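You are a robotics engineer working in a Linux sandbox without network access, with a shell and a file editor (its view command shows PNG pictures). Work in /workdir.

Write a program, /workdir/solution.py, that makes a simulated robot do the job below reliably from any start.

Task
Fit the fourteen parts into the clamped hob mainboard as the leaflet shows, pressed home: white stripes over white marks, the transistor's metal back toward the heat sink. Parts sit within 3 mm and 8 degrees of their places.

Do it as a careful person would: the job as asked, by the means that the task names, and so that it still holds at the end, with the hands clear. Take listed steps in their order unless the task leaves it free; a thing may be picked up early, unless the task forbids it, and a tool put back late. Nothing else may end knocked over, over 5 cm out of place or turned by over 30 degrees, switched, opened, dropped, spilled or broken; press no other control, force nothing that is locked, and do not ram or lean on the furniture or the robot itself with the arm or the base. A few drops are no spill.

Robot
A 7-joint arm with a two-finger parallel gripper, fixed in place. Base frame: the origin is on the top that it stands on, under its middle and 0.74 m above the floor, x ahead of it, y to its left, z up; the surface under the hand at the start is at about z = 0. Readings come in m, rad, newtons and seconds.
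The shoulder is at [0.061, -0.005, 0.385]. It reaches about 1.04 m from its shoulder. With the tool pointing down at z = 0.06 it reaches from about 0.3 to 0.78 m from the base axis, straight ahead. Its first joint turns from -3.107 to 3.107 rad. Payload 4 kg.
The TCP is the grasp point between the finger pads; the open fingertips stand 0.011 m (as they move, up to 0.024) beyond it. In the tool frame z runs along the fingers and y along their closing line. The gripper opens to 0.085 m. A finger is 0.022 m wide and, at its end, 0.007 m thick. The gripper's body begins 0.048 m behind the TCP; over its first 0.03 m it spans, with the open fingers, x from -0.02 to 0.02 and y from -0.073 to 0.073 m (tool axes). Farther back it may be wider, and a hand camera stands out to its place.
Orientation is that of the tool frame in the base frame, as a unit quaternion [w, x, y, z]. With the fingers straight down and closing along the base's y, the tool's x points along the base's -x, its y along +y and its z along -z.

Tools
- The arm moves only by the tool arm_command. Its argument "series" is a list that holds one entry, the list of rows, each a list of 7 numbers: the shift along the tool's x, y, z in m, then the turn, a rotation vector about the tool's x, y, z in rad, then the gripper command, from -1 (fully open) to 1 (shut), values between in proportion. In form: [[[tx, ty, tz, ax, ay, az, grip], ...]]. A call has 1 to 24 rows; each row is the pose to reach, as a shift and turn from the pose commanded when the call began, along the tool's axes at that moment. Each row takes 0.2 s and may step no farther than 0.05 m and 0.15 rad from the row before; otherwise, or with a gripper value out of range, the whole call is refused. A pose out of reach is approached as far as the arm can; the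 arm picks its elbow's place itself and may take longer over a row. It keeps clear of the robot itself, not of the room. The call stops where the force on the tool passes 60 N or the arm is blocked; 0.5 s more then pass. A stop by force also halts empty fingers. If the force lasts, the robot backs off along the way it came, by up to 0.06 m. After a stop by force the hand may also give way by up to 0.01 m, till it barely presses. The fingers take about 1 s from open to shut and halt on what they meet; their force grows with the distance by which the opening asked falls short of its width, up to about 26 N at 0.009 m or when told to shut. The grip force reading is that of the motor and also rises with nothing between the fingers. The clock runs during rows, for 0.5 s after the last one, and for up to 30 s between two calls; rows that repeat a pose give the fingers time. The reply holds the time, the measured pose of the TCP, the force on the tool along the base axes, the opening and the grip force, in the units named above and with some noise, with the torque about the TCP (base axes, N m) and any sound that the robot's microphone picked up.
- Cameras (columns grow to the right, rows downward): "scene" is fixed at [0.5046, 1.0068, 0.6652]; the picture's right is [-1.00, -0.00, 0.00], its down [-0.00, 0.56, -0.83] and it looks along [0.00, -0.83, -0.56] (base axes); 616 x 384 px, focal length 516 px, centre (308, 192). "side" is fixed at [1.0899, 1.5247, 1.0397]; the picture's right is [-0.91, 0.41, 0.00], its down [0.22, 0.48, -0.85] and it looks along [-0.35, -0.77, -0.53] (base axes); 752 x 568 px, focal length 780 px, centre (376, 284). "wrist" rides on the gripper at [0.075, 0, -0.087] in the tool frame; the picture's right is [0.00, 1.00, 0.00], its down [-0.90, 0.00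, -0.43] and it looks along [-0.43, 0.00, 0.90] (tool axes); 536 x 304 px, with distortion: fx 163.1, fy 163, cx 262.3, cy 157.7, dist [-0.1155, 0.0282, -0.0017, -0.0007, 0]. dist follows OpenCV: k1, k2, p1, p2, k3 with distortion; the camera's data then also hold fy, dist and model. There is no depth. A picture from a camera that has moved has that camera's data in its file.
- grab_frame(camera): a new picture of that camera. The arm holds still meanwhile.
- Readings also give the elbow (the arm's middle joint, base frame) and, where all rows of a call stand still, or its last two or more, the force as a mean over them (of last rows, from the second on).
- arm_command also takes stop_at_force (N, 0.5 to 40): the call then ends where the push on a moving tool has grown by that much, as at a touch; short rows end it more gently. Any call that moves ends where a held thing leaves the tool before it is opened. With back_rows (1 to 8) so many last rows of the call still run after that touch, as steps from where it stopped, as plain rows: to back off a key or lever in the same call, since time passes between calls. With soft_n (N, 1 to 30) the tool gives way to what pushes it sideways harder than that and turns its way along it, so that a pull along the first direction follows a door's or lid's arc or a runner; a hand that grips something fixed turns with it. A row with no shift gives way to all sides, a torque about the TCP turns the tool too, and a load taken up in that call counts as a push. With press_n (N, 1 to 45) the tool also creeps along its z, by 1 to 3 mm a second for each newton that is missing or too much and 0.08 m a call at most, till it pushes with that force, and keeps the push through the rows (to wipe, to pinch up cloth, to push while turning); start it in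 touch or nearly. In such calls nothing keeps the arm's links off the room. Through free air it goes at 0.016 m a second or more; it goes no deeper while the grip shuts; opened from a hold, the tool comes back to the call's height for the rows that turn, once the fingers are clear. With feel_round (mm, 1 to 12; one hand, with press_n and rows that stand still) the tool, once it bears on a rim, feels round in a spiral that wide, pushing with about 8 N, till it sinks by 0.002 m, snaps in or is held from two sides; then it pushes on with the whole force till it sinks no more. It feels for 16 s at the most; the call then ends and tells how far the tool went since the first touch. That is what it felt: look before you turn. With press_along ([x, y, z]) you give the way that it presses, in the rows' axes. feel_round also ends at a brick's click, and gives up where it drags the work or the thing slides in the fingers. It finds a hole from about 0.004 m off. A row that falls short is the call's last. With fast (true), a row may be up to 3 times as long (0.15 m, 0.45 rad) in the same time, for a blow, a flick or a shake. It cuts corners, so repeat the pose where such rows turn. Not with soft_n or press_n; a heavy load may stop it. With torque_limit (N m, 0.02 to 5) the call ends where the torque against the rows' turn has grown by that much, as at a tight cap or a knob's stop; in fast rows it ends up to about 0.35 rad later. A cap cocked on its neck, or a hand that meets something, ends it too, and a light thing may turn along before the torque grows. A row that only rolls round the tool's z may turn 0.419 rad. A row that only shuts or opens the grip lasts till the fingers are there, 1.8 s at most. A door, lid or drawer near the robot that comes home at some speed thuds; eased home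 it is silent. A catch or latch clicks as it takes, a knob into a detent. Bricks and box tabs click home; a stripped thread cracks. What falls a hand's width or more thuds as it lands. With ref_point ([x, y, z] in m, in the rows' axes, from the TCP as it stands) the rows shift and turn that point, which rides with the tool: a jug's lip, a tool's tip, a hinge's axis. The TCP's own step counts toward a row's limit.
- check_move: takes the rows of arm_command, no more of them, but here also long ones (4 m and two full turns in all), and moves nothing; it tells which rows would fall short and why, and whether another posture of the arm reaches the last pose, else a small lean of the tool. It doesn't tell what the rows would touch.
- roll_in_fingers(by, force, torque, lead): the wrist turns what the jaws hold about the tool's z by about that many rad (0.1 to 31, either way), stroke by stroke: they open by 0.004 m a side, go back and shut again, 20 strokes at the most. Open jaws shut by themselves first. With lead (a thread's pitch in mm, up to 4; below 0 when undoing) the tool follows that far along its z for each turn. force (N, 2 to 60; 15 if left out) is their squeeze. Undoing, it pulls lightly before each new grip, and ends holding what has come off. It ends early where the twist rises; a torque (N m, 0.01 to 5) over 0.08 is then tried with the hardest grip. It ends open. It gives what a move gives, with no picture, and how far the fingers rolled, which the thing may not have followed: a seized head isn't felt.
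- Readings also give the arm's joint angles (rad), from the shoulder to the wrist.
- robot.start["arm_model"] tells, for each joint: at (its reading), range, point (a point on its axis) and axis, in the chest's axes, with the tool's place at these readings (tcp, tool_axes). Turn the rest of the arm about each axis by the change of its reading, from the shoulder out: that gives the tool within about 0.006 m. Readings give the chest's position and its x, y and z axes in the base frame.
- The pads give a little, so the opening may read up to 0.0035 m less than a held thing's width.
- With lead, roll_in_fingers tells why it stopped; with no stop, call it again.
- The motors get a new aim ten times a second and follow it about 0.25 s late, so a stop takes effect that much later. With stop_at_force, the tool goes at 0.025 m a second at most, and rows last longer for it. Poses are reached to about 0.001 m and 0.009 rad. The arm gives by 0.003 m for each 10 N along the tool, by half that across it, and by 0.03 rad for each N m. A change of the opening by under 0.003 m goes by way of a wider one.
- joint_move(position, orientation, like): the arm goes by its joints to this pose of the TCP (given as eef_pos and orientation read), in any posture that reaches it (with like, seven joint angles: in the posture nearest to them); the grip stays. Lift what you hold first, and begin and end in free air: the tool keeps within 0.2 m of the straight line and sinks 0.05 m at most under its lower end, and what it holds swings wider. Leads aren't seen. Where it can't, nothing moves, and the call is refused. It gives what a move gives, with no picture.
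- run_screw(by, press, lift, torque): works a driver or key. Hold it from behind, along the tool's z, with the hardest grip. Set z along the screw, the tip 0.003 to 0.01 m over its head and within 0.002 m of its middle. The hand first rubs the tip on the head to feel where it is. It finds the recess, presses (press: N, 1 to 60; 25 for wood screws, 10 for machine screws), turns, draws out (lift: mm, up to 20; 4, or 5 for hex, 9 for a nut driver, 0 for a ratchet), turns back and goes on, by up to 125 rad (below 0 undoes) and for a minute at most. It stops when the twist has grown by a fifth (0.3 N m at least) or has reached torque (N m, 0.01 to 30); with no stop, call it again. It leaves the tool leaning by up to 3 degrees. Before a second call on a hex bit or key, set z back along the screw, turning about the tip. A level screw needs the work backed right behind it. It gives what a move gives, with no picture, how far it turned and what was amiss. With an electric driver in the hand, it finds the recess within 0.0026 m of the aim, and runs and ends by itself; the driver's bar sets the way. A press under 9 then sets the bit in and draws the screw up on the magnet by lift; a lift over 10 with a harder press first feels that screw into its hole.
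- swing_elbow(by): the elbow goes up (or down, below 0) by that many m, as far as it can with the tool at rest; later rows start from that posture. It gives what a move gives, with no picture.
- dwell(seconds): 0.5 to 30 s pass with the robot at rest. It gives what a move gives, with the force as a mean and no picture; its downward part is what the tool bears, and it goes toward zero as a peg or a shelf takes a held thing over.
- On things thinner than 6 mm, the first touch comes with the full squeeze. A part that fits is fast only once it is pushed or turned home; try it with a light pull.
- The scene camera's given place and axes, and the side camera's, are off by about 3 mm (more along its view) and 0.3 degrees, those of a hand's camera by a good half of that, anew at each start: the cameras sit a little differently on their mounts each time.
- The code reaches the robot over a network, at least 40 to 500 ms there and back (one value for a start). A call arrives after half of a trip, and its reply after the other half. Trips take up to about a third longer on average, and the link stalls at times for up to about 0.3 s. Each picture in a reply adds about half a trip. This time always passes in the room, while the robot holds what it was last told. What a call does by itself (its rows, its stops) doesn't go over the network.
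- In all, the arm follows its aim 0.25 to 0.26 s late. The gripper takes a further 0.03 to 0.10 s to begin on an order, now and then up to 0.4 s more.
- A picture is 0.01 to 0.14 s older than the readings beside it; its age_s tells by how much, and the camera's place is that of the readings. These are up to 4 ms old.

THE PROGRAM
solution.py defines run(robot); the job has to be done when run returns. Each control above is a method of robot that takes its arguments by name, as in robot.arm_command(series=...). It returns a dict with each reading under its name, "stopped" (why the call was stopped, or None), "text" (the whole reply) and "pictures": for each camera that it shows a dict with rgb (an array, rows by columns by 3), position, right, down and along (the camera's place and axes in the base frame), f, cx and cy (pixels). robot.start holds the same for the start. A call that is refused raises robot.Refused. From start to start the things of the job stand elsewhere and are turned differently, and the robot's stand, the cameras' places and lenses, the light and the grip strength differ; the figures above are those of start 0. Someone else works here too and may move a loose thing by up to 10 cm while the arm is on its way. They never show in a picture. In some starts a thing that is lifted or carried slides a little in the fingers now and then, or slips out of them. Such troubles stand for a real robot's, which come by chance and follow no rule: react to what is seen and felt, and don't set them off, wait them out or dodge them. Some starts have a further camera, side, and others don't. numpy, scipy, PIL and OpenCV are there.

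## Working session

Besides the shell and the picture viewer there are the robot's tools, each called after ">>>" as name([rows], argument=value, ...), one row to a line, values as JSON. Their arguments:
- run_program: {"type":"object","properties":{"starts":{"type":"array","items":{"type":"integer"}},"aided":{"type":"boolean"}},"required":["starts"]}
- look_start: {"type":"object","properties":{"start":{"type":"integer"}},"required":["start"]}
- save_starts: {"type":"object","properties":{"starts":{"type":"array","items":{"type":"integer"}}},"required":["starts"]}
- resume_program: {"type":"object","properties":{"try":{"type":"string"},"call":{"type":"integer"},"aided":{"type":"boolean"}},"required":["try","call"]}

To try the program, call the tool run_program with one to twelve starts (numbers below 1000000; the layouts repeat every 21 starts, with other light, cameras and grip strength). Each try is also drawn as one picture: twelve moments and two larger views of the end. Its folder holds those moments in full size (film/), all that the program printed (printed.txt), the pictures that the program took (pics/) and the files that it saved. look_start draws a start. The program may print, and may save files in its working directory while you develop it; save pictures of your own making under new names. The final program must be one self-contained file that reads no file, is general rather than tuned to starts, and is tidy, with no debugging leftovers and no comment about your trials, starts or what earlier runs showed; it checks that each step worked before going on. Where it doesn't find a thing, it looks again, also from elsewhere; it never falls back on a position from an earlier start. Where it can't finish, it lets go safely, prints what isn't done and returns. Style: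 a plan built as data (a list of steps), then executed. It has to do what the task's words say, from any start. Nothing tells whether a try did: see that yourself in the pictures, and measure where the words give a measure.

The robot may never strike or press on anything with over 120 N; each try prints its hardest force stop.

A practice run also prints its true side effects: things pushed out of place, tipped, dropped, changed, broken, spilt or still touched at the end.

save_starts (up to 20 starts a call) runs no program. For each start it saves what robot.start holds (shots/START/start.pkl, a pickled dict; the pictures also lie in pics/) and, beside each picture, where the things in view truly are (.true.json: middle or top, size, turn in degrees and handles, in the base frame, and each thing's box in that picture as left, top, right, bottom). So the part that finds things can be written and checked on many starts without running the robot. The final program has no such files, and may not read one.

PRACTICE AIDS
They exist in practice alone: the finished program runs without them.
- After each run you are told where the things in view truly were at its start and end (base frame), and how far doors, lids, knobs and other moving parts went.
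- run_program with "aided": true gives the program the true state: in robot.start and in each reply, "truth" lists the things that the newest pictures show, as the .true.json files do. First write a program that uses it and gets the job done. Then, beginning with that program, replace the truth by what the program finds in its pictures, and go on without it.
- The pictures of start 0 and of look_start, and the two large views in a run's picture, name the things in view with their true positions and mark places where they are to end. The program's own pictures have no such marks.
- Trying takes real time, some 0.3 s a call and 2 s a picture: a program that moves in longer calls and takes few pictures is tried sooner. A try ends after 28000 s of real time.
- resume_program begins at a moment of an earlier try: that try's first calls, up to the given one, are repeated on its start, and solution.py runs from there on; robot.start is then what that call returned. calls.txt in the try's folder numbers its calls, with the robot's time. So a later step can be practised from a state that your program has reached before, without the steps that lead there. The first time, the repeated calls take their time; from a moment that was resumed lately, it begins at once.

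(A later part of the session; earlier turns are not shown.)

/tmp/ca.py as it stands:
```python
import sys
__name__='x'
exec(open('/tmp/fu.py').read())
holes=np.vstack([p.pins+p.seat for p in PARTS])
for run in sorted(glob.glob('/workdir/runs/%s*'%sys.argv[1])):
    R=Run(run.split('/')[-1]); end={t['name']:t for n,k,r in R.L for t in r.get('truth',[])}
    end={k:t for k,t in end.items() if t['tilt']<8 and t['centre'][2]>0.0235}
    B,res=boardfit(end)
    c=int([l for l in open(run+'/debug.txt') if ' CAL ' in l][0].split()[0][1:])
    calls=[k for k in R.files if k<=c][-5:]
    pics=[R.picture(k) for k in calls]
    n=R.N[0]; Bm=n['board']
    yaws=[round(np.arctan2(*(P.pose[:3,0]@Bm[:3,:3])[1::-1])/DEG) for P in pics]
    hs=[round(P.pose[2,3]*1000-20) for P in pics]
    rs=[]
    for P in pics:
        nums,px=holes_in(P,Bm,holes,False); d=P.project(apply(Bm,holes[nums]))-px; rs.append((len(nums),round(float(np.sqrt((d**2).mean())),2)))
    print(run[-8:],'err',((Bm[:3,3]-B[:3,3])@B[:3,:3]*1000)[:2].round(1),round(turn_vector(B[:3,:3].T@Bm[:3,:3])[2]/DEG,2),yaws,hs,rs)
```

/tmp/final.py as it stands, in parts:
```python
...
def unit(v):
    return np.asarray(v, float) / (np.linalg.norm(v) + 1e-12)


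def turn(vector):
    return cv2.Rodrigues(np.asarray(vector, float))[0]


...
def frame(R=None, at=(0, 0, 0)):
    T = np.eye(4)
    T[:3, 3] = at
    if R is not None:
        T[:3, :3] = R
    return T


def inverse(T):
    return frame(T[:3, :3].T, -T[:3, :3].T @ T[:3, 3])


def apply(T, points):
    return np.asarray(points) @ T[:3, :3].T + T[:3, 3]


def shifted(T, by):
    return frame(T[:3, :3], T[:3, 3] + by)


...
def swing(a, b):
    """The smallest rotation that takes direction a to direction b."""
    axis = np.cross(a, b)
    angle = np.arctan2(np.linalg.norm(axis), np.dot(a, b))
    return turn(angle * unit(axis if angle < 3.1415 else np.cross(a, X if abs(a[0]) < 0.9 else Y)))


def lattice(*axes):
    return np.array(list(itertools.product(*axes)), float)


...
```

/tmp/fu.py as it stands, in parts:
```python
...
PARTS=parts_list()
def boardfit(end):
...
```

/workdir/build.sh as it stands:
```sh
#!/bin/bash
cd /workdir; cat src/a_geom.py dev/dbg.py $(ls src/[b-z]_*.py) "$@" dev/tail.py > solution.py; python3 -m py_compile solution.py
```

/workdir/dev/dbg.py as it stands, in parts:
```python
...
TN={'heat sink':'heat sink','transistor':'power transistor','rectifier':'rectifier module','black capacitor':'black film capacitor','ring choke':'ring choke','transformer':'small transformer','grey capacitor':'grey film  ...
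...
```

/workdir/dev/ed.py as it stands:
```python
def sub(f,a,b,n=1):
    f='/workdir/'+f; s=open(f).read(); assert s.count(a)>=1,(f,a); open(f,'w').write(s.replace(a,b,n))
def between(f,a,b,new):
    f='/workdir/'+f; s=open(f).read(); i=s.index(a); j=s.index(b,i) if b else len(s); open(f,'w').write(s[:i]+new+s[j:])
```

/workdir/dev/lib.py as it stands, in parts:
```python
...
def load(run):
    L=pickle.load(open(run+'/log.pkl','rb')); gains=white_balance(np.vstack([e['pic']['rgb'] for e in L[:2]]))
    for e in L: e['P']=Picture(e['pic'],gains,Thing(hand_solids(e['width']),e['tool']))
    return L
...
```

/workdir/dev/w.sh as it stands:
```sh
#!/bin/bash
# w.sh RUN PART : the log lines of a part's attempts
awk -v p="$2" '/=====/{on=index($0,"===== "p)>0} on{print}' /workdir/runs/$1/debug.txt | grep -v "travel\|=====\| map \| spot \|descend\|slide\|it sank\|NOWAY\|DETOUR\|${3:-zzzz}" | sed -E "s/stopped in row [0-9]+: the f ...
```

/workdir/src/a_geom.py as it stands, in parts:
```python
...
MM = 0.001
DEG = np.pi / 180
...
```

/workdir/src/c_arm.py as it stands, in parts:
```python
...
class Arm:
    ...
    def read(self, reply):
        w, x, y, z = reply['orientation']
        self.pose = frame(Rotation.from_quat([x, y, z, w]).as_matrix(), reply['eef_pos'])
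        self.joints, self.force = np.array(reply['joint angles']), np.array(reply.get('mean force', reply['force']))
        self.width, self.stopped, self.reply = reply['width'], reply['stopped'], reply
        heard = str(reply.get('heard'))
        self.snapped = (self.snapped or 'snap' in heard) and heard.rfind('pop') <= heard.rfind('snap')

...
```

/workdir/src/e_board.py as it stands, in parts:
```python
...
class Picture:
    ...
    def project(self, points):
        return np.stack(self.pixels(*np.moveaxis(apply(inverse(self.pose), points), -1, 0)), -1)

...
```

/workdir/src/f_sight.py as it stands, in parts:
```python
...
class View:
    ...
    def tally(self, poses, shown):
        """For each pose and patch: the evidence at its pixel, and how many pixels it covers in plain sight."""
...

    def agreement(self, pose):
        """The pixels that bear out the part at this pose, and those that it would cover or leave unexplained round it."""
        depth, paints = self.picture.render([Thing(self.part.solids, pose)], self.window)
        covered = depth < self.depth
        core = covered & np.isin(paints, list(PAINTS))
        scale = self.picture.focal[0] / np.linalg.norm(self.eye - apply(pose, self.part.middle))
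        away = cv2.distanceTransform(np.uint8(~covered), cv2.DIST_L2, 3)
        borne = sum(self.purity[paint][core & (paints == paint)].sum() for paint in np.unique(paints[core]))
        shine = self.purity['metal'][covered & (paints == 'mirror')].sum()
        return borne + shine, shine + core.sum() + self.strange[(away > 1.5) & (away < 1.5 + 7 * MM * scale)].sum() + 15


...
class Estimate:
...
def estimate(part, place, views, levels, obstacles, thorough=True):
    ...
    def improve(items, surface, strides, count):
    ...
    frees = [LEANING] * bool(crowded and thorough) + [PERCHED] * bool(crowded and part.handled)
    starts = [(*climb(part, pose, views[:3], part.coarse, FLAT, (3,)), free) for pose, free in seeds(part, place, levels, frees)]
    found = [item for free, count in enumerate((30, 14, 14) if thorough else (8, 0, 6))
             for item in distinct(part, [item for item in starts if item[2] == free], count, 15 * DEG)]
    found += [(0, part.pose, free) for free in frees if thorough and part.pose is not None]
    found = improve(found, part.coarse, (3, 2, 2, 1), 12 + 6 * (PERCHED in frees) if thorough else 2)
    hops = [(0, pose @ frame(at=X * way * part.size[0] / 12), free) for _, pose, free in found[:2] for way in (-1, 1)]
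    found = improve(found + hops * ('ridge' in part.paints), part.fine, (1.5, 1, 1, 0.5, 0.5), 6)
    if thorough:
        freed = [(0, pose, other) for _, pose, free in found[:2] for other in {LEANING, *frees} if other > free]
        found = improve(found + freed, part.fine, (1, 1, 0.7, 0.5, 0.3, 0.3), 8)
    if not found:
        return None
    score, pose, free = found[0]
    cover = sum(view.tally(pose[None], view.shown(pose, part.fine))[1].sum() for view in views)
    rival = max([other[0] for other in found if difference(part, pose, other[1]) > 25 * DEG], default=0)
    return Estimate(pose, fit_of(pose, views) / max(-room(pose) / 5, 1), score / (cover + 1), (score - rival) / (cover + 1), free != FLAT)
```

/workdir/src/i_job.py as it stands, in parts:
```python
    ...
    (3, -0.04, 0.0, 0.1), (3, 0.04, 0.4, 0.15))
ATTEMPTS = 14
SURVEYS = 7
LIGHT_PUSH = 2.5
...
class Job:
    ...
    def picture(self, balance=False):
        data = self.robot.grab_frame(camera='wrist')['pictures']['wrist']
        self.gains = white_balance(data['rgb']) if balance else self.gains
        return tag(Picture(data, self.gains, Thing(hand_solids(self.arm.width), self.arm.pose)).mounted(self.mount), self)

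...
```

```bash
cd /workdir && python3 - <<'E'
exec(open('dev/ed.py').read())
f='src/f_sight.py'
sub(f,"""    def agreement(self, pose):
""","""    def align(self, pose):
        \"\"\"Shift the view by the pixel or two that bring it into line with the part's body at this pose.\"\"\"
        shown, middle = self.shown(pose, self.part.fine), apply(pose, self.part.middle)
        shifts = lattice(*[np.arange(-10, 11) * 0.25 * MM] * 2) @ swing(Z, unit(middle - self.eye))[:, :2].T
        values, cover = self.tally(np.array([shifted(pose, shift) for shift in shifts]), shown)
        cover *= shown[2] != self.part.paints.index('pin')
        best = shifts[((values - 0.005 * (shifts ** 2).sum(1)[:, None] / MM ** 2) * cover).sum(1).argmax()]
        self.low = self.low + self.picture.project(middle) - self.picture.project(middle + best)

    def agreement(self, pose):
""")
sub(f,"""    if thorough:
        freed =""","""    if thorough and found and part.shape == 'can':
        _, pose, free = found[0]
        for view in views:
            view.align(pose)
        rolled = [(0, pose @ frame(turn(angle * DEG * Z)), free) for angle in range(-80, 81, 20)]
        found = improve(found + rolled, part.fine, (0.7, 0.5, 0.3), 6)
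    if thorough:
        freed =""")
E
time python3 /tmp/roll.py 024 | sed 's/, /,/g'
```

```text
buzzer old [1,2,-54,8,-62,6,9,-48,4,-51,-47,21,-42,-26,-2,-3,-6,-1,5,2,-6,1] 
   new [2,2,12,-8,-9,-11,-10,-4,-13,-3,6,20,10,-3,-2,-3,-11,1,7,0,-5,-3] 
   lead [0.032,0.042,0.009,0.037,0.073,0.077,0.043,0.071,0.083,0.063,0.064,0.076,0.035,0.028,0.051,0.06,0.072,0.059,0.043,0.045,0.045,0.043] pos 0.94 0.9
purple can old [-2,0,-1,3,3,7,-2,9,3,2,3] 
   new [-5,0,2,2,3,-5,8,3,0,2,3] 
   lead [0.11,0.296,0.14,0.14,0.154,0.129,0.111,0.119,0.117,0.114,0.147] pos 0.95 0.99
blue can old [-3,-3,6,3,-1,-1,-5,-1,3,3,0] 
   new [-2,-3,1,2,-1,-4,-2,1,3,2,-2] 
   lead [0.108,0.128,0.125,0.282,0.289,0.269,0.097,0.142,0.261,0.263,0.36] pos 1.04 1.05
real	0m27.383s
user	0m50.693s
sys	0m0.871s
```

```bash
cd /workdir && sed -i 's/^ATTEMPTS = 14/ATTEMPTS = 20/; s/^SURVEYS = 7/SURVEYS = 10/' src/i_job.py && python3 dev/fk.py "[2,19]" 2>&1 | tail -3; cp -r src old/src13; ./build.sh; python3 -c "import solution"
```

```text
2 {'j': 0} relay:FL16 yellow:sFL16 buzzer:sF1L16 purple:sF1L16 blue c:szFL16
19 {'j': 3} heat s:fusesF transf:F1 grey c:F0 buzzer:sF1 purple:sF1 blue c:szF
```

>>> run_program(starts=[103,85,86,105,108,109,114,116,120,122], aided=true)

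```text
start 103: the program ran to its end; ended at 1927 s after 808 calls; force stops 0; side effects: none; picture: runs/025_start103/film.png
truly, at the start (base frame, m): heat sink middle [0.357, 0.758, 0.019], turned -177.0 degrees; power transistor middle [0.296, 0.688, 0.022], turned -86.0 degrees; rectifier module middle [0.23, 0.124, 0.021], turned -59.0 degrees; ring choke middle [0.165, 0.509, 0.008], turned -109.0 degrees; black film capacitor middle [0.401, 0.299, 0.009], turned 16.0 degrees; control card middle [0.284, 0.133, 0.025], turned -59.0 degrees; grey film capacitor middle [0.208, 0.647, 0.01], turned 174.0 degrees; small transformer middle [0.374, 0.502, 0.011], turned -163.0 degrees; ceramic fuse middle [0.298, 0.377, 0.023], turned -36.0 degrees; yellow film capacitor middle [0.406, 0.401, 0.007], turned -128.0 degrees; white relay middle [0.398, 0.155, 0.008], turned -95.0 degrees; blue can capacitor middle [0.428, 0.268, 0.007], turned -56.0 degrees; purple can capacitor middle [0.411, 0.579, 0.006], turned 130.0 degrees; buzzer middle [0.413, 0.047, 0.01], turned -151.0 degrees; leaflet middle [0.545, 0.382, 0.133], turned -90.0 degrees; pink parts block middle [0.233, 0.12, 0.012], turned -59.0 degrees
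truly, at the end (base frame, m): heat sink middle [0.324, 0.436, 0.033], turned -90.0 degrees; power transistor middle [0.305, 0.462, 0.028], turned -90.0 degrees; rectifier module middle [0.305, 0.416, 0.027], turned -90.0 degrees; ring choke middle [0.324, 0.356, 0.035], turned 90.0 degrees; black film capacitor middle [0.324, 0.3, 0.032], turned 90.0 degrees; control card middle [0.276, 0.438, 0.031], turned -90.0 degrees; grey film capacitor middle [0.282, 0.36, 0.032], turned -90.0 degrees; small transformer middle [0.282, 0.302, 0.028], turned 90.0 degrees; ceramic fuse middle [0.24, 0.463, 0.027], turned -90.0 degrees; yellow film capacitor middle [0.24, 0.414, 0.028], turned 90.0 degrees; white relay middle [0.24, 0.376, 0.025], turned 90.0 degrees; blue can capacitor middle [0.24, 0.344, 0.03], turned -90.0 degrees; purple can capacitor middle [0.24, 0.316, 0.027], turned -90.0 degrees; buzzer middle [0.24, 0.287, 0.024], turned -90.0 degrees; pink parts block middle [0.233, 0.12, 0.012], turned -59.0 degrees; leaflet middle [0.545, 0.382, 0.133], turned -90.0 degrees
rectifier: it slipped out of the fingers; trying again
All fourteen parts are fitted.
cpu 173 wall 1112 calls 808

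start 85: the program ran to its end; ended at 1908 s after 763 calls; force stops 0; side effects: none; picture: runs/025_start85/film.png
truly, at the start (base frame, m): heat sink middle [0.689, -0.277, 0.019], turned -113.0 degrees; power transistor middle [0.597, -0.327, 0.022], turned 180.0 degrees; rectifier module middle [0.045, -0.224, 0.021], turned 179.0 degrees; ring choke middle [0.423, -0.259, 0.016], turned 90.0 degrees; black film capacitor middle [0.015, -0.319, 0.009], turned -71.0 degrees; control card middle [0.025, -0.273, 0.025], turned 179.0 degrees; grey film capacitor middle [0.558, -0.474, 0.01], turned 89.0 degrees; small transformer middle [0.328, -0.452, 0.014], turned 31.0 degrees; ceramic fuse middle [0.302, -0.344, 0.023], turned -111.0 degrees; yellow film capacitor middle [0.557, -0.198, 0.007], turned -16.0 degrees; white relay middle [0.075, -0.399, 0.008], turned -172.0 degrees; blue can capacitor middle [0.118, -0.386, 0.007], turned 24.0 degrees; purple can capacitor middle [0.359, -0.121, 0.006], turned -161.0 degrees; buzzer middle [0.14, -0.321, 0.01], turned 143.0 degrees; leaflet middle [0.28, -0.588, 0.133], turned 180.0 degrees; pink parts block middle [0.04, -0.223, 0.012], turned 179.0 degrees
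truly, at the end (base frame, m): heat sink middle [0.336, -0.374, 0.033], turned 0.0 degrees; power transistor middle [0.362, -0.355, 0.028], turned -180.0 degrees; rectifier module middle [0.316, -0.355, 0.027], turned 180.0 degrees; ring choke middle [0.256, -0.374, 0.035], turned 0.0 degrees; black film capacitor middle [0.2, -0.374, 0.031], turned 180.0 degrees; control card middle [0.338, -0.326, 0.031], turned 180.0 degrees; grey film capacitor middle [0.26, -0.332, 0.032], turned 180.0 degrees; small transformer middle [0.202, -0.332, 0.028], turned 0.0 degrees; ceramic fuse middle [0.362, -0.29, 0.027], turned 0.0 degrees; yellow film capacitor middle [0.314, -0.29, 0.028], turned 180.0 degrees; white relay middle [0.276, -0.29, 0.025], turned 180.0 degrees; blue can capacitor middle [0.244, -0.29, 0.03], turned 180.0 degrees; purple can capacitor middle [0.216, -0.29, 0.027], turned 180.0 degrees; buzzer middle [0.186, -0.29, 0.024], turned 180.0 degrees; pink parts block middle [0.04, -0.223, 0.012], turned 179.0 degrees; leaflet middle [0.28, -0.588, 0.133], turned 180.0 degrees
black capacitor: the fingers did not shut on it as they should; trying again
black capacitor: the fingers did not shut on it as they should; trying again
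All fourteen parts are fitted.
cpu 158 wall 1059 calls 763

start 86: the program ran to its end; ended at 1856 s after 730 calls; force stops 0; side effects: none; picture: runs/025_start86/film.png
truly, at the start (base frame, m): heat sink middle [0.495, -0.086, 0.019], turned 102.0 degrees; power transistor middle [0.447, -0.277, 0.022], turned 180.0 degrees; rectifier module middle [-0.133, -0.235, 0.021], turned -164.0 degrees; ring choke middle [0.498, -0.417, 0.008], turned 132.0 degrees; black film capacitor middle [0.016, -0.418, 0.009], turned -46.0 degrees; control card middle [-0.139, -0.288, 0.025], turned -164.0 degrees; grey film capacitor middle [0.251, -0.156, 0.01], turned 10.0 degrees; small transformer middle [0.213, -0.398, 0.014], turned 175.0 degrees; ceramic fuse middle [0.097, -0.377, 0.003], turned 19.0 degrees; yellow film capacitor middle [0.541, -0.26, 0.007], turned 91.0 degrees; white relay middle [-0.041, -0.21, 0.02], turned -170.0 degrees; blue can capacitor middle [0.147, -0.11, 0.007], turned -176.0 degrees; purple can capacitor middle [0.332, -0.427, 0.006], turned -170.0 degrees; buzzer middle [-0.083, -0.384, 0.01], turned 137.0 degrees; leaflet middle [0.097, -0.548, 0.133], turned -180.0 degrees; pink parts block middle [0.385, -0.277, 0.007], turned 180.0 degrees
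truly, at the end (base frame, m): heat sink middle [0.186, -0.324, 0.034], turned 180.0 degrees; power transistor middle [0.212, -0.305, 0.028], turned 180.0 degrees; rectifier module middle [0.166, -0.305, 0.027], turned 180.0 degrees; ring choke middle [0.106, -0.324, 0.035], turned 180.0 degrees; black film capacitor middle [0.05, -0.324, 0.032], turned 180.0 degrees; control card middle [0.188, -0.276, 0.031], turned 180.0 degrees; grey film capacitor middle [0.11, -0.282, 0.033], turned 180.0 degrees; small transformer middle [0.052, -0.282, 0.028], turned 180.0 degrees; ceramic fuse middle [0.212, -0.24, 0.027], turned 180.0 degrees; yellow film capacitor middle [0.164, -0.24, 0.028], turned 180.0 degrees; white relay middle [0.126, -0.24, 0.025], turned 180.0 degrees; blue can capacitor middle [0.094, -0.24, 0.03], turned -180.0 degrees; purple can capacitor middle [0.066, -0.24, 0.027], turned -180.0 degrees; buzzer middle [0.037, -0.24, 0.024], turned 180.0 degrees; pink parts block middle [-0.141, -0.235, 0.012], turned -164.0 degrees; leaflet middle [0.097, -0.548, 0.133], turned -180.0 degrees
All fourteen parts are fitted.
cpu 127 wall 1017 calls 730

start 105: the program ran to its end; ended at 1555 s after 737 calls; force stops 0; side effects: none; picture: runs/025_start105/film.png
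truly, at the start (base frame, m): heat sink middle [0.75, 0.443, 0.019], turned -2.0 degrees; power transistor middle [0.759, 0.297, 0.022], turned -135.0 degrees; rectifier module middle [0.315, -0.071, 0.021], turned -117.0 degrees; ring choke middle [0.38, 0.096, 0.008], turned 129.0 degrees; black film capacitor middle [0.691, 0.064, 0.009], turned -149.0 degrees; control card middle [0.35, -0.112, 0.025], turned -117.0 degrees; grey film capacitor middle [0.552, 0.288, 0.01], turned 153.0 degrees; small transformer middle [0.611, -0.029, 0.014], turned -173.0 degrees; ceramic fuse middle [0.352, -0.276, 0.003], turned 44.0 degrees; yellow film capacitor middle [0.75, 0.113, 0.007], turned 43.0 degrees; white relay middle [0.461, -0.117, 0.008], turned -28.0 degrees; blue can capacitor middle [0.654, -0.007, 0.007], turned 160.0 degrees; purple can capacitor middle [0.642, 0.364, 0.006], turned 105.0 degrees; buzzer middle [0.525, -0.108, 0.01], turned 159.0 degrees; pink parts block middle [0.716, 0.253, 0.007], turned -135.0 degrees
truly, at the end (base frame, m): heat sink middle [0.608, 0.079, 0.033], turned 45.0 degrees; power transistor middle [0.613, 0.111, 0.028], turned -135.0 degrees; rectifier module middle [0.581, 0.079, 0.027], turned -135.0 degrees; ring choke middle [0.552, 0.022, 0.035], turned 45.0 degrees; black film capacitor middle [0.512, -0.017, 0.031], turned -135.0 degrees; control card middle [0.576, 0.115, 0.031], turned -135.0 degrees; grey film capacitor middle [0.525, 0.055, 0.032], turned 45.0 degrees; small transformer middle [0.484, 0.014, 0.028], turned 45.0 degrees; ceramic fuse middle [0.567, 0.157, 0.027], turned 45.0 degrees; yellow film capacitor middle [0.533, 0.123, 0.028], turned 45.0 degrees; white relay middle [0.507,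 0.096, 0.025], turned 45.0 degrees; blue can capacitor middle [0.484, 0.074, 0.03], turned -135.0 degrees; purple can capacitor middle [0.464, 0.054, 0.028], turned -135.0 degrees; buzzer middle [0.443, 0.033, 0.024], turned 45.0 degrees; pink parts block middle [0.313, -0.076, 0.012], turned -117.0 degrees; leaflet middle [0.728, -0.115, 0.133], turned -134.0 degrees
All fourteen parts are fitted.
cpu 137 wall 921 calls 737

start 108: the program ran to its end; ended at 1457 s after 723 calls; force stops 0; side effects: none; picture: runs/025_start108/film.png
truly, at the start (base frame, m): heat sink middle [0.476, 0.311, 0.019], turned 158.0 degrees; power transistor middle [0.759, 0.297, 0.022], turned -135.0 degrees; rectifier module middle [0.3, -0.027, 0.021], turned -120.0 degrees; ring choke middle [0.443, 0.193, 0.008], turned 85.0 degrees; black film capacitor middle [0.408, -0.339, 0.009], turned 121.0 degrees; control card middle [0.333, -0.069, 0.025], turned -120.0 degrees; grey film capacitor middle [0.736, 0.136, 0.01], turned 27.0 degrees; small transformer middle [0.559, 0.267, 0.014], turned 22.0 degrees; ceramic fuse middle [0.56, 0.057, 0.023], turned -57.0 degrees; yellow film capacitor middle [0.636, 0.37, 0.007], turned 91.0 degrees; white relay middle [0.356, -0.236, 0.008], turned -111.0 degrees; blue can capacitor middle [0.492, -0.124, 0.007], turned -49.0 degrees; purple can capacitor middle [0.514, 0.227, 0.006], turned -56.0 degrees; buzzer middle [0.469, -0.064, 0.008], turned 38.0 degrees
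truly, at the end (base frame, m): heat sink middle [0.608, 0.079, 0.033], turned -135.0 degrees; power transistor middle [0.613, 0.111, 0.028], turned -135.0 degrees; rectifier module middle [0.581, 0.079, 0.027], turned -135.0 degrees; ring choke middle [0.552, 0.022, 0.036], turned 45.0 degrees; black film capacitor middle [0.512, -0.017, 0.032], turned -135.0 degrees; control card middle [0.576, 0.115, 0.031], turned -135.0 degrees; grey film capacitor middle [0.525, 0.055, 0.032], turned -135.0 degrees; small transformer middle [0.484, 0.014, 0.028], turned 45.0 degrees; ceramic fuse middle [0.567, 0.157, 0.027], turned 45.0 degrees; yellow film capacitor middle [0.533, 0.123, 0.028], turned 45.0 degrees; white relay middle [0.506, 0.096, 0.025], turned -135.0 degrees; blue can capacitor middle [0.484, 0.074, 0.03], turned -135.0 degrees; purple can capacitor middle [0.464, 0.054, 0.027], turned -135.0 degrees; buzzer middle [0.444, 0.034, 0.024], turned -135.0 degrees; pink parts block middle [0.299, -0.032, 0.012], turned -120.0 degrees; leaflet middle [0.754, -0.069, 0.133], turned -135.0 degrees
All fourteen parts are fitted.
cpu 127 wall 871 calls 723

start 109: the program ran to its end; ended at 1842 s after 875 calls; force stops 0; side effects: none; picture: runs/025_start109/film.png
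truly, at the start (base frame, m): heat sink middle [0.462, -0.403, 0.019], turned 10.0 degrees; power transistor middle [0.525, -0.275, 0.022], turned -176.0 degrees; rectifier module middle [0.001, -0.231, 0.021], turned 177.0 degrees; ring choke middle [0.286, -0.101, 0.008], turned -146.0 degrees; black film capacitor middle [0.331, -0.393, 0.009], turned 42.0 degrees; control card middle [-0.021, -0.28, 0.025], turned 177.0 degrees; grey film capacitor middle [0.423, -0.073, 0.01], turned 46.0 degrees; small transformer middle [0.354, -0.067, 0.014], turned 100.0 degrees; ceramic fuse middle [0.089, -0.358, 0.003], turned 78.0 degrees; yellow film capacitor middle [0.173, -0.381, 0.007], turned -46.0 degrees; white relay middle [0.07, -0.331, 0.008], turned 5.0 degrees; blue can capacitor middle [-0.135, -0.336, 0.007], turned -120.0 degrees; purple can capacitor middle [0.598, -0.375, 0.006], turned 143.0 degrees; buzzer middle [-0.185, -0.179, 0.01], turned 144.0 degrees
truly, at the end (base frame, m): heat sink middle [0.286, -0.324, 0.034], turned 180.0 degrees; power transistor middle [0.312, -0.305, 0.028], turned 180.0 degrees; rectifier module middle [0.266, -0.305, 0.027], turned 180.0 degrees; ring choke middle [0.206, -0.324, 0.035], turned 180.0 degrees; black film capacitor middle [0.15, -0.324, 0.031], turned 0.0 degrees; control card middle [0.288, -0.276, 0.031], turned 180.0 degrees; grey film capacitor middle [0.21, -0.282, 0.033], turned 180.0 degrees; small transformer middle [0.152, -0.282, 0.029], turned 0.0 degrees; ceramic fuse middle [0.313, -0.24, 0.027], turned 180.0 degrees; yellow film capacitor middle [0.264, -0.24, 0.028], turned 180.0 degrees; white relay middle [0.226, -0.24, 0.025], turned 180.0 degrees; blue can capacitor middle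 [0.194, -0.24, 0.03], turned 180.0 degrees; purple can capacitor middle [0.164, -0.24, 0.028], turned -180.0 degrees; buzzer middle [0.137, -0.24, 0.024], turned 180.0 degrees; pink parts block middle [-0.003, -0.23, 0.012], turned 178.0 degrees; leaflet middle [0.23, -0.538, 0.133], turned 180.0 degrees
ring choke: it slipped out of the fingers; trying again
ring choke: it slipped out of the fingers; trying again
blue can: it slipped out of the fingers; trying again
All fourteen parts are fitted.
cpu 158 wall 1064 calls 875

start 114: the program ran to its end; ended at 2242 s after 962 calls; force stops 0; side effects: none; picture: runs/025_start114/film.png
truly, at the start (base frame, m): heat sink middle [0.813, 0.149, 0.019], turned 121.0 degrees; power transistor middle [0.653, 0.372, 0.022], turned -132.0 degrees; rectifier module middle [0.275, -0.025, 0.021], turned -136.0 degrees; ring choke middle [0.509, 0.059, 0.017], turned -135.0 degrees; black film capacitor middle [0.408, -0.041, 0.009], turned 106.0 degrees; control card middle [0.295, -0.075, 0.025], turned -136.0 degrees; grey film capacitor middle [0.641, 0.177, 0.01], turned 135.0 degrees; small transformer middle [0.739, 0.393, 0.014], turned -153.0 degrees; ceramic fuse middle [0.562, 0.105, 0.003], turned -120.0 degrees; yellow film capacitor middle [0.685, 0.206, 0.007], turned 23.0 degrees; white relay middle [0.327, -0.116, 0.008], turned -38.0 degrees; blue can capacitor middle [0.393, -0.086, 0.007], turned -68.0 degrees; purple can capacitor middle [0.484, 0.37, 0.006], turned 105.0 degrees; buzzer middle [0.368, 0.04, 0.01], turned -157.0 degrees; leaflet middle [0.626, -0.048, 0.133], turned -136.0 degrees; pink parts block middle [0.611, 0.326, 0.007], turned -132.0 degrees
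truly, at the end (base frame, m): heat sink middle [0.537, 0.15, 0.033], turned 45.0 degrees; power transistor middle [0.542, 0.182, 0.028], turned -135.0 degrees; rectifier module middle [0.51, 0.15, 0.027], turned -135.0 degrees; ring choke middle [0.481, 0.094, 0.035], turned -135.0 degrees; black film capacitor middle [0.441, 0.054, 0.031], turned -135.0 degrees; control card middle [0.505, 0.186, 0.031], turned -135.0 degrees; grey film capacitor middle [0.454, 0.126, 0.032], turned -135.0 degrees; small transformer middle [0.413, 0.085, 0.028], turned 45.0 degrees; ceramic fuse middle [0.497, 0.228, 0.027], turned -135.0 degrees; yellow film capacitor middle [0.462, 0.194, 0.028], turned 45.0 degrees; white relay middle [0.436, 0.167, 0.026], turned -135.0 degrees; blue can capacitor middle [0.413, 0.145, 0.03], turned -135.0 degrees; purple can capacitor middle [0.394, 0.125, 0.029], turned -135.0 degrees; buzzer middle [0.372, 0.104, 0.024], turned 45.0 degrees; pink parts block middle [0.271, -0.029, 0.012], turned -136.0 degrees; leaflet middle [0.626, -0.048, 0.133], turned -136.0 degrees
buzzer: it slipped out of the fingers; trying again
buzzer: the fingers met something; trying again
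buzzer: it slipped out of the fingers; trying again
buzzer: the pins do not find their holes; trying again
buzzer: it did not snap home; trying again
All fourteen parts are fitted.
cpu 230 wall 1291 calls 962

start 116: the program ran to its end; ended at 1752 s after 688 calls; force stops 0; side effects: none; picture: runs/025_start116/film.png
truly, at the start (base frame, m): heat sink middle [0.208, 0.551, 0.014], turned -88.0 degrees; power transistor middle [0.306, 0.657, 0.022], turned -88.0 degrees; rectifier module middle [0.217, 0.091, 0.021], turned -98.0 degrees; ring choke middle [0.485, 0.646, 0.008], turned 49.0 degrees; black film capacitor middle [0.448, 0.309, 0.009], turned -85.0 degrees; control card middle [0.264, 0.064, 0.025], turned -98.0 degrees; grey film capacitor middle [0.459, 0.345, 0.015], turned -175.0 degrees; small transformer middle [0.185, 0.656, 0.014], turned 15.0 degrees; ceramic fuse middle [0.318, 0.325, 0.023], turned -159.0 degrees; yellow film capacitor middle [0.175, 0.469, 0.007], turned 128.0 degrees; white relay middle [0.338, 0.118, 0.008], turned 170.0 degrees; blue can capacitor middle [0.402, 0.179, 0.007], turned -160.0 degrees; purple can capacitor middle [0.203, 0.309, 0.006], turned -2.0 degrees; buzzer middle [0.291, -0.097, 0.01], turned -160.0 degrees; pink parts block middle [0.309, 0.595, 0.007], turned -88.0 degrees; leaflet middle [0.597, 0.356, 0.133], turned -91.0 degrees
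truly, at the end (base frame, m): heat sink middle [0.374, 0.386, 0.033], turned 90.0 degrees; power transistor middle [0.355, 0.412, 0.028], turned -90.0 degrees; rectifier module middle [0.355, 0.366, 0.027], turned -90.0 degrees; ring choke middle [0.374, 0.305, 0.035], turned 90.0 degrees; black film capacitor middle [0.374, 0.25, 0.031], turned 90.0 degrees; control card middle [0.326, 0.388, 0.032], turned -90.0 degrees; grey film capacitor middle [0.332, 0.31, 0.032], turned 90.0 degrees; small transformer middle [0.332, 0.252, 0.028], turned -90.0 degrees; ceramic fuse middle [0.29, 0.412, 0.027], turned -90.0 degrees; yellow film capacitor middle [0.29, 0.364, 0.028], turned 90.0 degrees; white relay middle [0.29, 0.326, 0.025], turned -90.0 degrees; blue can capacitor middle [0.29, 0.294, 0.03], turned -90.0 degrees; purple can capacitor middle [0.29, 0.266, 0.027], turned -90.0 degrees; buzzer middle [0.29, 0.237, 0.024], turned -90.0 degrees; pink parts block middle [0.217, 0.086, 0.012], turned -98.0 degrees; leaflet middle [0.597, 0.356, 0.133], turned -91.0 degrees
All fourteen parts are fitted.
cpu 143 wall 976 calls 688

start 120: the program ran to its end; ended at 1862 s after 809 calls; force stops 0; side effects: none; picture: runs/025_start120/film.png
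truly, at the start (base frame, m): heat sink middle [0.345, -0.196, 0.019], turned 38.0 degrees; power transistor middle [0.447, -0.327, 0.022], turned -180.0 degrees; rectifier module middle [-0.12, -0.279, 0.021], turned 176.0 degrees; ring choke middle [0.464, -0.078, 0.008], turned 128.0 degrees; black film capacitor middle [0.014, -0.43, 0.009], turned 177.0 degrees; control card middle [-0.143, -0.327, 0.025], turned 176.0 degrees; grey film capacitor middle [0.234, -0.234, 0.01], turned -4.0 degrees; small transformer middle [0.362, -0.446, 0.014], turned -108.0 degrees; ceramic fuse middle [-0.105, -0.429, 0.003], turned -80.0 degrees; yellow film capacitor middle [0.47, -0.417, 0.014], turned 119.0 degrees; white relay middle [-0.036, -0.389, 0.008], turned 81.0 degrees; blue can capacitor middle [0.167, -0.214, 0.007], turned -57.0 degrees; purple can capacitor middle [0.552, -0.372, 0.006], turned 15.0 degrees; buzzer middle [-0.109, -0.523, 0.01], turned 116.0 degrees; pink parts block middle [0.385, -0.327, 0.007], turned -180.0 degrees
truly, at the end (base frame, m): heat sink middle [0.186, -0.374, 0.034], turned -180.0 degrees; power transistor middle [0.212, -0.355, 0.028], turned 180.0 degrees; rectifier module middle [0.166, -0.355, 0.027], turned -180.0 degrees; ring choke middle [0.106, -0.374, 0.035], turned -180.0 degrees; black film capacitor middle [0.05, -0.374, 0.031], turned 180.0 degrees; control card middle [0.188, -0.326, 0.031], turned 180.0 degrees; grey film capacitor middle [0.11, -0.332, 0.032], turned 0.0 degrees; small transformer middle [0.052, -0.332, 0.028], turned -180.0 degrees; ceramic fuse middle [0.212, -0.29, 0.027], turned 0.0 degrees; yellow film capacitor middle [0.164, -0.29, 0.028], turned 0.0 degrees; white relay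 middle [0.126, -0.29, 0.025], turned 0.0 degrees; blue can capacitor middle [0.094, -0.29, 0.03], turned -180.0 degrees; purple can capacitor middle [0.066, -0.29, 0.028], turned -180.0 degrees; buzzer middle [0.037, -0.29, 0.024], turned 180.0 degrees; pink parts block middle [-0.125, -0.278, 0.012], turned 176.0 degrees; leaflet middle [0.157, -0.585, 0.133], turned 177.0 degrees
black capacitor: the pins do not find their holes; trying again
grey capacitor: it slipped out of the fingers; trying again
grey capacitor: it is not to be seen; trying again
purple can: it slipped out of the fingers; trying again
All fourteen parts are fitted.
cpu 151 wall 1049 calls 809

start 122: the program ran to its end; ended at 1641 s after 700 calls; force stops 0; side effects: none; picture: runs/025_start122/film.png
truly, at the start (base frame, m): heat sink middle [0.385, -0.503, 0.019], turned -90.0 degrees; power transistor middle [0.397, -0.327, 0.022], turned 180.0 degrees; rectifier module middle [-0.188, -0.324, 0.021], turned 179.0 degrees; ring choke middle [0.182, -0.22, 0.008], turned 131.0 degrees; black film capacitor middle [-0.031, -0.46, 0.009], turned 57.0 degrees; control card middle [-0.209, -0.373, 0.025], turned 179.0 degrees; grey film capacitor middle [0.14, -0.459, 0.01], turned 141.0 degrees; small transformer middle [0.347, -0.138, 0.014], turned -112.0 degrees; ceramic fuse middle [0.093, -0.207, 0.003], turned 8.0 degrees; yellow film capacitor middle [0.093, -0.448, 0.007], turned -178.0 degrees; white relay middle [-0.072, -0.348, 0.008], turned -37.0 degrees; blue can capacitor middle [-0.218, -0.457, 0.007], turned 44.0 degrees; purple can capacitor middle [0.265, -0.44, 0.006], turned 157.0 degrees; buzzer middle [-0.326, -0.448, 0.01], turned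 177.0 degrees; leaflet middle [0.08, -0.588, 0.133], turned 180.0 degrees; pink parts block middle [-0.193, -0.324, 0.012], turned 179.0 degrees
truly, at the end (base frame, m): heat sink middle [0.136, -0.374, 0.033], turned 0.0 degrees; power transistor middle [0.162, -0.355, 0.028], turned -180.0 degrees; rectifier module middle [0.116, -0.355, 0.028], turned 180.0 degrees; ring choke middle [0.056, -0.374, 0.035], turned 0.0 degrees; black film capacitor middle [0.0, -0.374, 0.032], turned 180.0 degrees; control card middle [0.138, -0.326, 0.032], turned 180.0 degrees; grey film capacitor middle [0.06, -0.332, 0.033], turned 0.0 degrees; small transformer middle [0.002, -0.332, 0.028], turned 180.0 degrees; ceramic fuse middle [0.161, -0.29, 0.027], turned 0.0 degrees; yellow film capacitor middle [0.114, -0.29, 0.028], turned 180.0 degrees; white relay middle [0.076, -0.29, 0.025], turned 180.0 degrees; blue can capacitor middle [0.045, -0.29, 0.03], turned -180.0 degrees; purple can capacitor middle [0.016, -0.29, 0.028], turned 180.0 degrees; buzzer middle [-0.013, -0.29, 0.024], turned 180.0 degrees; pink parts block middle [-0.193, -0.323, 0.012], turned 179.0 degrees; leaflet middle [0.08, -0.588, 0.133], turned -180.0 degrees
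black capacitor: the fingers met something; trying again
All fourteen parts are fitted.
cpu 145 wall 963 calls 700
```

```bash
cd /workdir && sed -i 's/calls=\[k for k in R.files if k<=c\]\[-5:\]/calls=[k for k in R.files if k<=c][-8:]/' /tmp/ca.py && python3 /tmp/ca.py 025 | sed 's/, /,/g' | cut -c1-200; cat > /tmp/en.py <<'E'
import sys
__name__='x'
exec(open('/tmp/fu.py').read())
for run in sorted(glob.glob('/workdir/runs/%s*'%sys.argv[1])):
    L,N=pickle.load(open(run+'/log.pkl','rb')); end={t['name']:t for n,k,r in L for t in r.get('truth',[])}
    B,res=boardfit({k:t for k,t in end.items() if t['tilt']<8 and t['centre'][2]>0.0235}); out=[]
    for p in PARTS:
        t=end[TN[p.name]]; e=(apply(inverse(B),t['centre'])-p.seat-p.centre-(0.004*Z if p.name=='fuse' else 0))*1000
        dy=(t['yaw']-np.arctan2(B[1,0],B[0,0])/DEG+90)%(360 if p.turns==(0,) else 180)-90
        if np.linalg.norm(e)>1.4 or abs(dy)>2 or (t['tilt']>1 and p.name!='fuse') or p.name=='fuse': out.append((p.name,e.round(1).tolist(),round(dy),t['tilt']))
    print(run[-12:],out[:3])
E
python3 /tmp/en.py '02[45]' | sed 's/, /,/g'; dev/w.sh 025_start114 buzzer "hover\|NO VIEW\|pressed\| down \|shut\|errors" | cut -c1-150
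```

```text
start103 err [-0.6  0.1] 0.09 [135,135,-135,-135,-45,-45,45,45] [256,134,164,141,134,174,141,163] [(30,0.2),(20,0.18),(19,0.21),(17,0.14),(30,0.17),(29,0.16),(27,0.17),(20,0.12)]
start105 err [0.1 0.4] 0.06 [90,90,180,180,-90,-90,0,0] [263,135,168,144,138,178,143,166] [(27,0.28),(18,0.14),(32,0.12),(32,0.13),(26,0.24),(22,0.14),(32,0.15),(32,0.12)]
start108 err [ 0.3 -0.1] -0.02 [90,90,180,-180,-90,-90,0,0] [263,136,166,142,135,176,143,167] [(27,0.26),(17,0.16),(32,0.21),(32,0.23),(24,0.25),(25,0.18),(32,0.19),(32,0.19)]
start109 err [-0.5  0.4] 0.0 [-22,-22,90,68,135,158,-112,-112] [262,139,141,146,138,181,144,170] [(16,0.36),(30,0.2),(24,0.21),(22,0.25),(17,0.34),(32,0.23),(15,0.2),(21,0.19)]
start114 err [0.  0.5] -0.01 [135,135,-135,-135,-45,-45,45,45] [262,138,168,144,137,180,144,168] [(31,0.25),(20,0.15),(20,0.14),(18,0.19),(30,0.14),(30,0.17),(30,0.24),(22,0.18)]
start116 err [0.5 0.1] 0.04 [135,135,-135,-135,-45,-45,45,45] [263,137,168,145,137,179,144,167] [(32,0.27),(20,0.11),(20,0.14),(18,0.27),(30,0.22),(29,0.21),(28,0.22),(20,0.14)]
start120 err [-0.5 -0.2] -0.06 [-67,-67,45,22,113,113,-180,-157] [261,135,139,144,136,179,144,167] [(23,0.32),(27,0.21),(30,0.33),(30,0.19),(16,0.18),(31,0.16),(32,0.13),(31,0.15)]
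start122 err [ 0.2 -0.5] 0.03 [-90,-90,22,0,90,89,179,180] [264,138,142,147,140,163,146,171] [(26,0.31),(25,0.18),(31,0.19),(32,0.15),(18,0.13),(26,0.19),(22,0.15),(32,0.1)]
_start85 err [0.2 0.2] -0.0 [45,45,135,135,-135,-135,-45,-45] [259,135,165,142,135,176,142,165] [(31,0.25),(19,0.15),(31,0.22),(30,0.18),(27,0.22),(27,0.18),(20,0.16),(31,0.26)]
_start86 err [ 0.  -0.6] -0.09 [-90,-90,22,0,90,113,135,-180] [263,136,140,146,139,161,146,169] [(19,0.27),(23,0.23),(30,0.23),(32,0.16),(16,0.13),(28,0.29),(30,0.15),(32,0.09)]
024_start100 [('yellow capacitor',[-0.4,-0.0,1.0],0,2),('fuse',[-0.4,-0.1,-0.2],0,1)]
024_start102 [('fuse',[-1.1,-0.0,-0.2],0,2),('blue can',[0.9,0.9,0.4],0,3)]
024_start103 [('transistor',[0.0,-0.0,1.5],0,1),('transformer',[-1.0,-0.1,0.5],0,4),('grey capacitor',[0.0,-0.0,1.0],0,2)]
/024_start85 [('ring choke',[-0.0,-0.0,1.0],0,2),('yellow capacitor',[0.0,-0.1,1.0],0,2),('fuse',[-1.0,-0.1,-0.2],0,2)]
/024_start86 [('relay',[185.1,-28.9,-1.0],70,90),('yellow capacitor',[-377.0,19.7,-21.0],-89,90),('fuse',[114.9,137.0,-24.1],19,120)]
/024_start90 [('heat sink',[-0.1,0.8,1.0],0,2),('fuse',[1.0,-0.2,-0.2],0,1),('blue can',[1.0,-0.1,0.4],0,5)]
/024_start91 [('transistor',[-0.0,-0.1,1.5],0,1),('fuse',[0.0,-0.1,-0.2],0,11)]
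/024_start92 [('ring choke',[-1.0,0.4,1.0],0,2),('fuse',[-1.0,-0.5,-0.2],0,1)]
/024_start94 [('fuse',[-1.2,-0.0,-0.2],0,1),('blue can',[-0.3,-0.1,1.4],0,1)]
/024_start96 [('grey capacitor',[-0.0,-0.0,1.0],0,2),('fuse',[0.0,-0.1,-0.2],0,1)]
/024_start97 [('transistor',[-0.2,-0.4,1.5],0,1),('relay',[0.6,0.0,1.0],0,3),('fuse',[0.4,0.2,-0.2],0,1)]
/024_start98 [('fuse',[0.0,-0.1,-0.2],0,2)]
025_start103 [('transformer',[-0.0,0.0,0.5],0,2),('fuse',[-1.0,-0.1,-0.2],0,1)]
025_start105 [('fuse',[0.2,-0.3,-0.2],0,1)]
025_start108 [('fuse',[0.3,-0.3,-0.2],0,4)]
025_start109 [('transformer',[-0.0,0.0,1.5],0,0),('fuse',[-1.0,-0.1,-0.2],0,30),('purple can',[2.1,-0.0,0.4],0,8)]
025_start114 [('fuse',[-0.4,0.5,-0.2],0,0),('purple can',[-0.7,0.4,1.5],0,2)]
025_start116 [('rectifier',[-0.1,-0.1,-0.0],0,2),('fuse',[-0.0,-0.1,-0.2],0,31)]
025_start120 [('fuse',[0.0,-0.1,-0.2],0,3),('purple can',[0.1,-0.0,0.4],0,2)]
025_start122 [('fuse',[1.1,-0.1,-0.2],0,1),('blue can',[-0.8,-0.0,0.4],0,5)]
/025_start85 [('fuse',[-0.1,-0.0,-0.2],0,2)]
/025_start86 [('fuse',[0.0,-0.1,-0.2],0,112)]
#515 inspect 3 (0.39,0.55,0.001,False,at [140.7,-0.3,13] up [0,0,1] yaw 129,ERR [0.8,0.7,0] dyaw 151 tilt 0/0)
#520 inspect 5 (0.39,0.53,0.001,False,at [140.6,0.1,13] up [0,0,1] yaw -60,ERR [1.1,0.5,0] dyaw -38 tilt 0/0)
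#520 move set_down 3.9 0.8 0.016 0.002 [[1,0,0],[0,-0.8,-0.6]] at [-15,-135,8] up [0,1,0] yaw -45
#530 STOP stopped in row 7: the held thing left the tool [-0.2,0.8,-0.3]
#530 SHORT [-0.8 1. -0.38 2.13 -0.71 0.61 -0.62] stopped in row 7: the held thing left the tool
#532 !! it slipped out of the fingers 
#549 inspect 3 (0.47,0.52,0.019,False,at [152.8,-34.9,7] up [0,0,-1] yaw 14,ERR [0.7,-0.3,0] dyaw 3 tilt 179/180)
#549 move set_down 4.6 1.0 0.016 0.002 [[0,-1,0],[0.7,0,0.7]] at [15,-165,8] up [-1,0,0] yaw -104
#555 early [-0.472 -0.216 3.518] [-0.9 -0.6 0.8]
#556 !! the fingers met something 
#565 inspect 3 (0.49,0.49,0.025,False,at [153,-35.2,7] up [0,0,-1] yaw 8,ERR [0.4,-0.3,0] dyaw -2 tilt 179/180)
#565 move set_down 4.0 1.0 0.016 0.002 [[0,1,0],[0.7,0,0.7]] at [-15,-195,8] up [-1,0,0] yaw -134
#575 STOP stopped in row 1: the held thing left the tool [0,-0.3,-0.1]
#578 !! it slipped out of the fingers 
#595 inspect 3 (0.44,0.59,0.017,False,at [39.7,-95.2,7] up [0,0,-1] yaw -32,ERR [0,0.2,0] dyaw -9 tilt 179/180)
#595 move set_down 1.7 2.9 0.016 0.004 [[1,0,0],[0,0,1]] at [-15,-135,7] up [0,0,-1] yaw -45
#616 inspect 3 (0.56,0.6,0.058,False,at [-15.6,-134.3,7] up [0,0,-1] yaw -33,ERR [0.5,0,0] dyaw 2 tilt 180/180)
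#616 move set_down 4.9 1.2 0.016 0.002 [[-1,0,0],[0,-0.8,0.6]] at [-15,-195,8] up [0,1,0] yaw -15
#639 inspect 3 (0.48,0.62,0.04,False,at [-15.3,-194.2,7.9] up [-0.27,0.96,0] yaw -14,ERR [0.4,-0.5,-0.1] dyaw 0 tilt 89/90)
#639 move plug_in 7.6 1.2 0.016 0.004 [[-1,-0.3,0],[0.2,-0.6,-0.8]] at [93,-42,27] up [0,0,1] yaw 0
#651 inhand [-0.2 -0.6 0.9] dyaw 16 tilt 0 toolz [-0. 0.6 -0.8] match 0.606
#654 touch [ 0.3 -1. 5.3] True
#683 inhand [ 0.2 -0.1 -0.2] dyaw 16 tilt 3 toolz [ 0. 0.6 -0.8] match 0.633
#689 !! the pins do not find their holes 
#730 SURVEY 1728.1 11 [] 105
#738 inspect 3 (0.48,0.58,0.063,False,at [-15.6,-194.1,7.9] up [-0.16,0.99,0] yaw -15,ERR [0.6,-0.3,-0.1] dyaw 0 tilt 89/90)
#738 move plug_in 7.2 1.1 0.016 0.004 [[1,0.2,0],[0.1,-0.7,-0.7]] at [93,-42,27] up [0,0,1] yaw 0
#749 inhand [ 0.3 -0.1 -0. ] dyaw 8 tilt 1 toolz [ 0. -0.7 -0.7] match -0.205
#752 touch [ 0.3 -0.2 7.2] True
#769 top touch [-0.3 -0.1 -0.4] False 0
#770 !! it did not snap home 
#778 inspect 3 (0.35,0.5,0.034,False,at [92.9,-22.9,27.9] up [0.2,0.98,0] yaw 179,ERR [0.4,-0.3,-0.1] dyaw 179 tilt 89/90)
#778 move set_down 5.4 3.4 0.016 0.004 [[-1,0.2,0],[-0.2,-0.9,-0.3]] at [15,-135,7.8] up [0.2,0.98,0] yaw -56
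#799 inspect 3 (0.53,0.62,0.067,False,at [14.1,-134.2,7.9] up [0.13,-0.99,0] yaw 123,ERR [-0.1,0,-0.1] dyaw 0 tilt 89/90)
#799 move plug_in 7.7 1.2 0.016 0.004 [[1,0.1,0],[-0.1,0.6,-0.8]] at [93,-42,27] up [0,0,1] yaw 180
#810 inhand [-0.1 0.5 0.2] dyaw 8 tilt 0 toolz [-0. 0.6 -0.8] match 0.636
#813 touch [0.3 0.2 7.4] True
#840 top touch [-0.5 0.5 5. ] True 0
#841 top press 10 [-0.2 0.9 -0.1] [0.66 1.34 6.2 ] True
```

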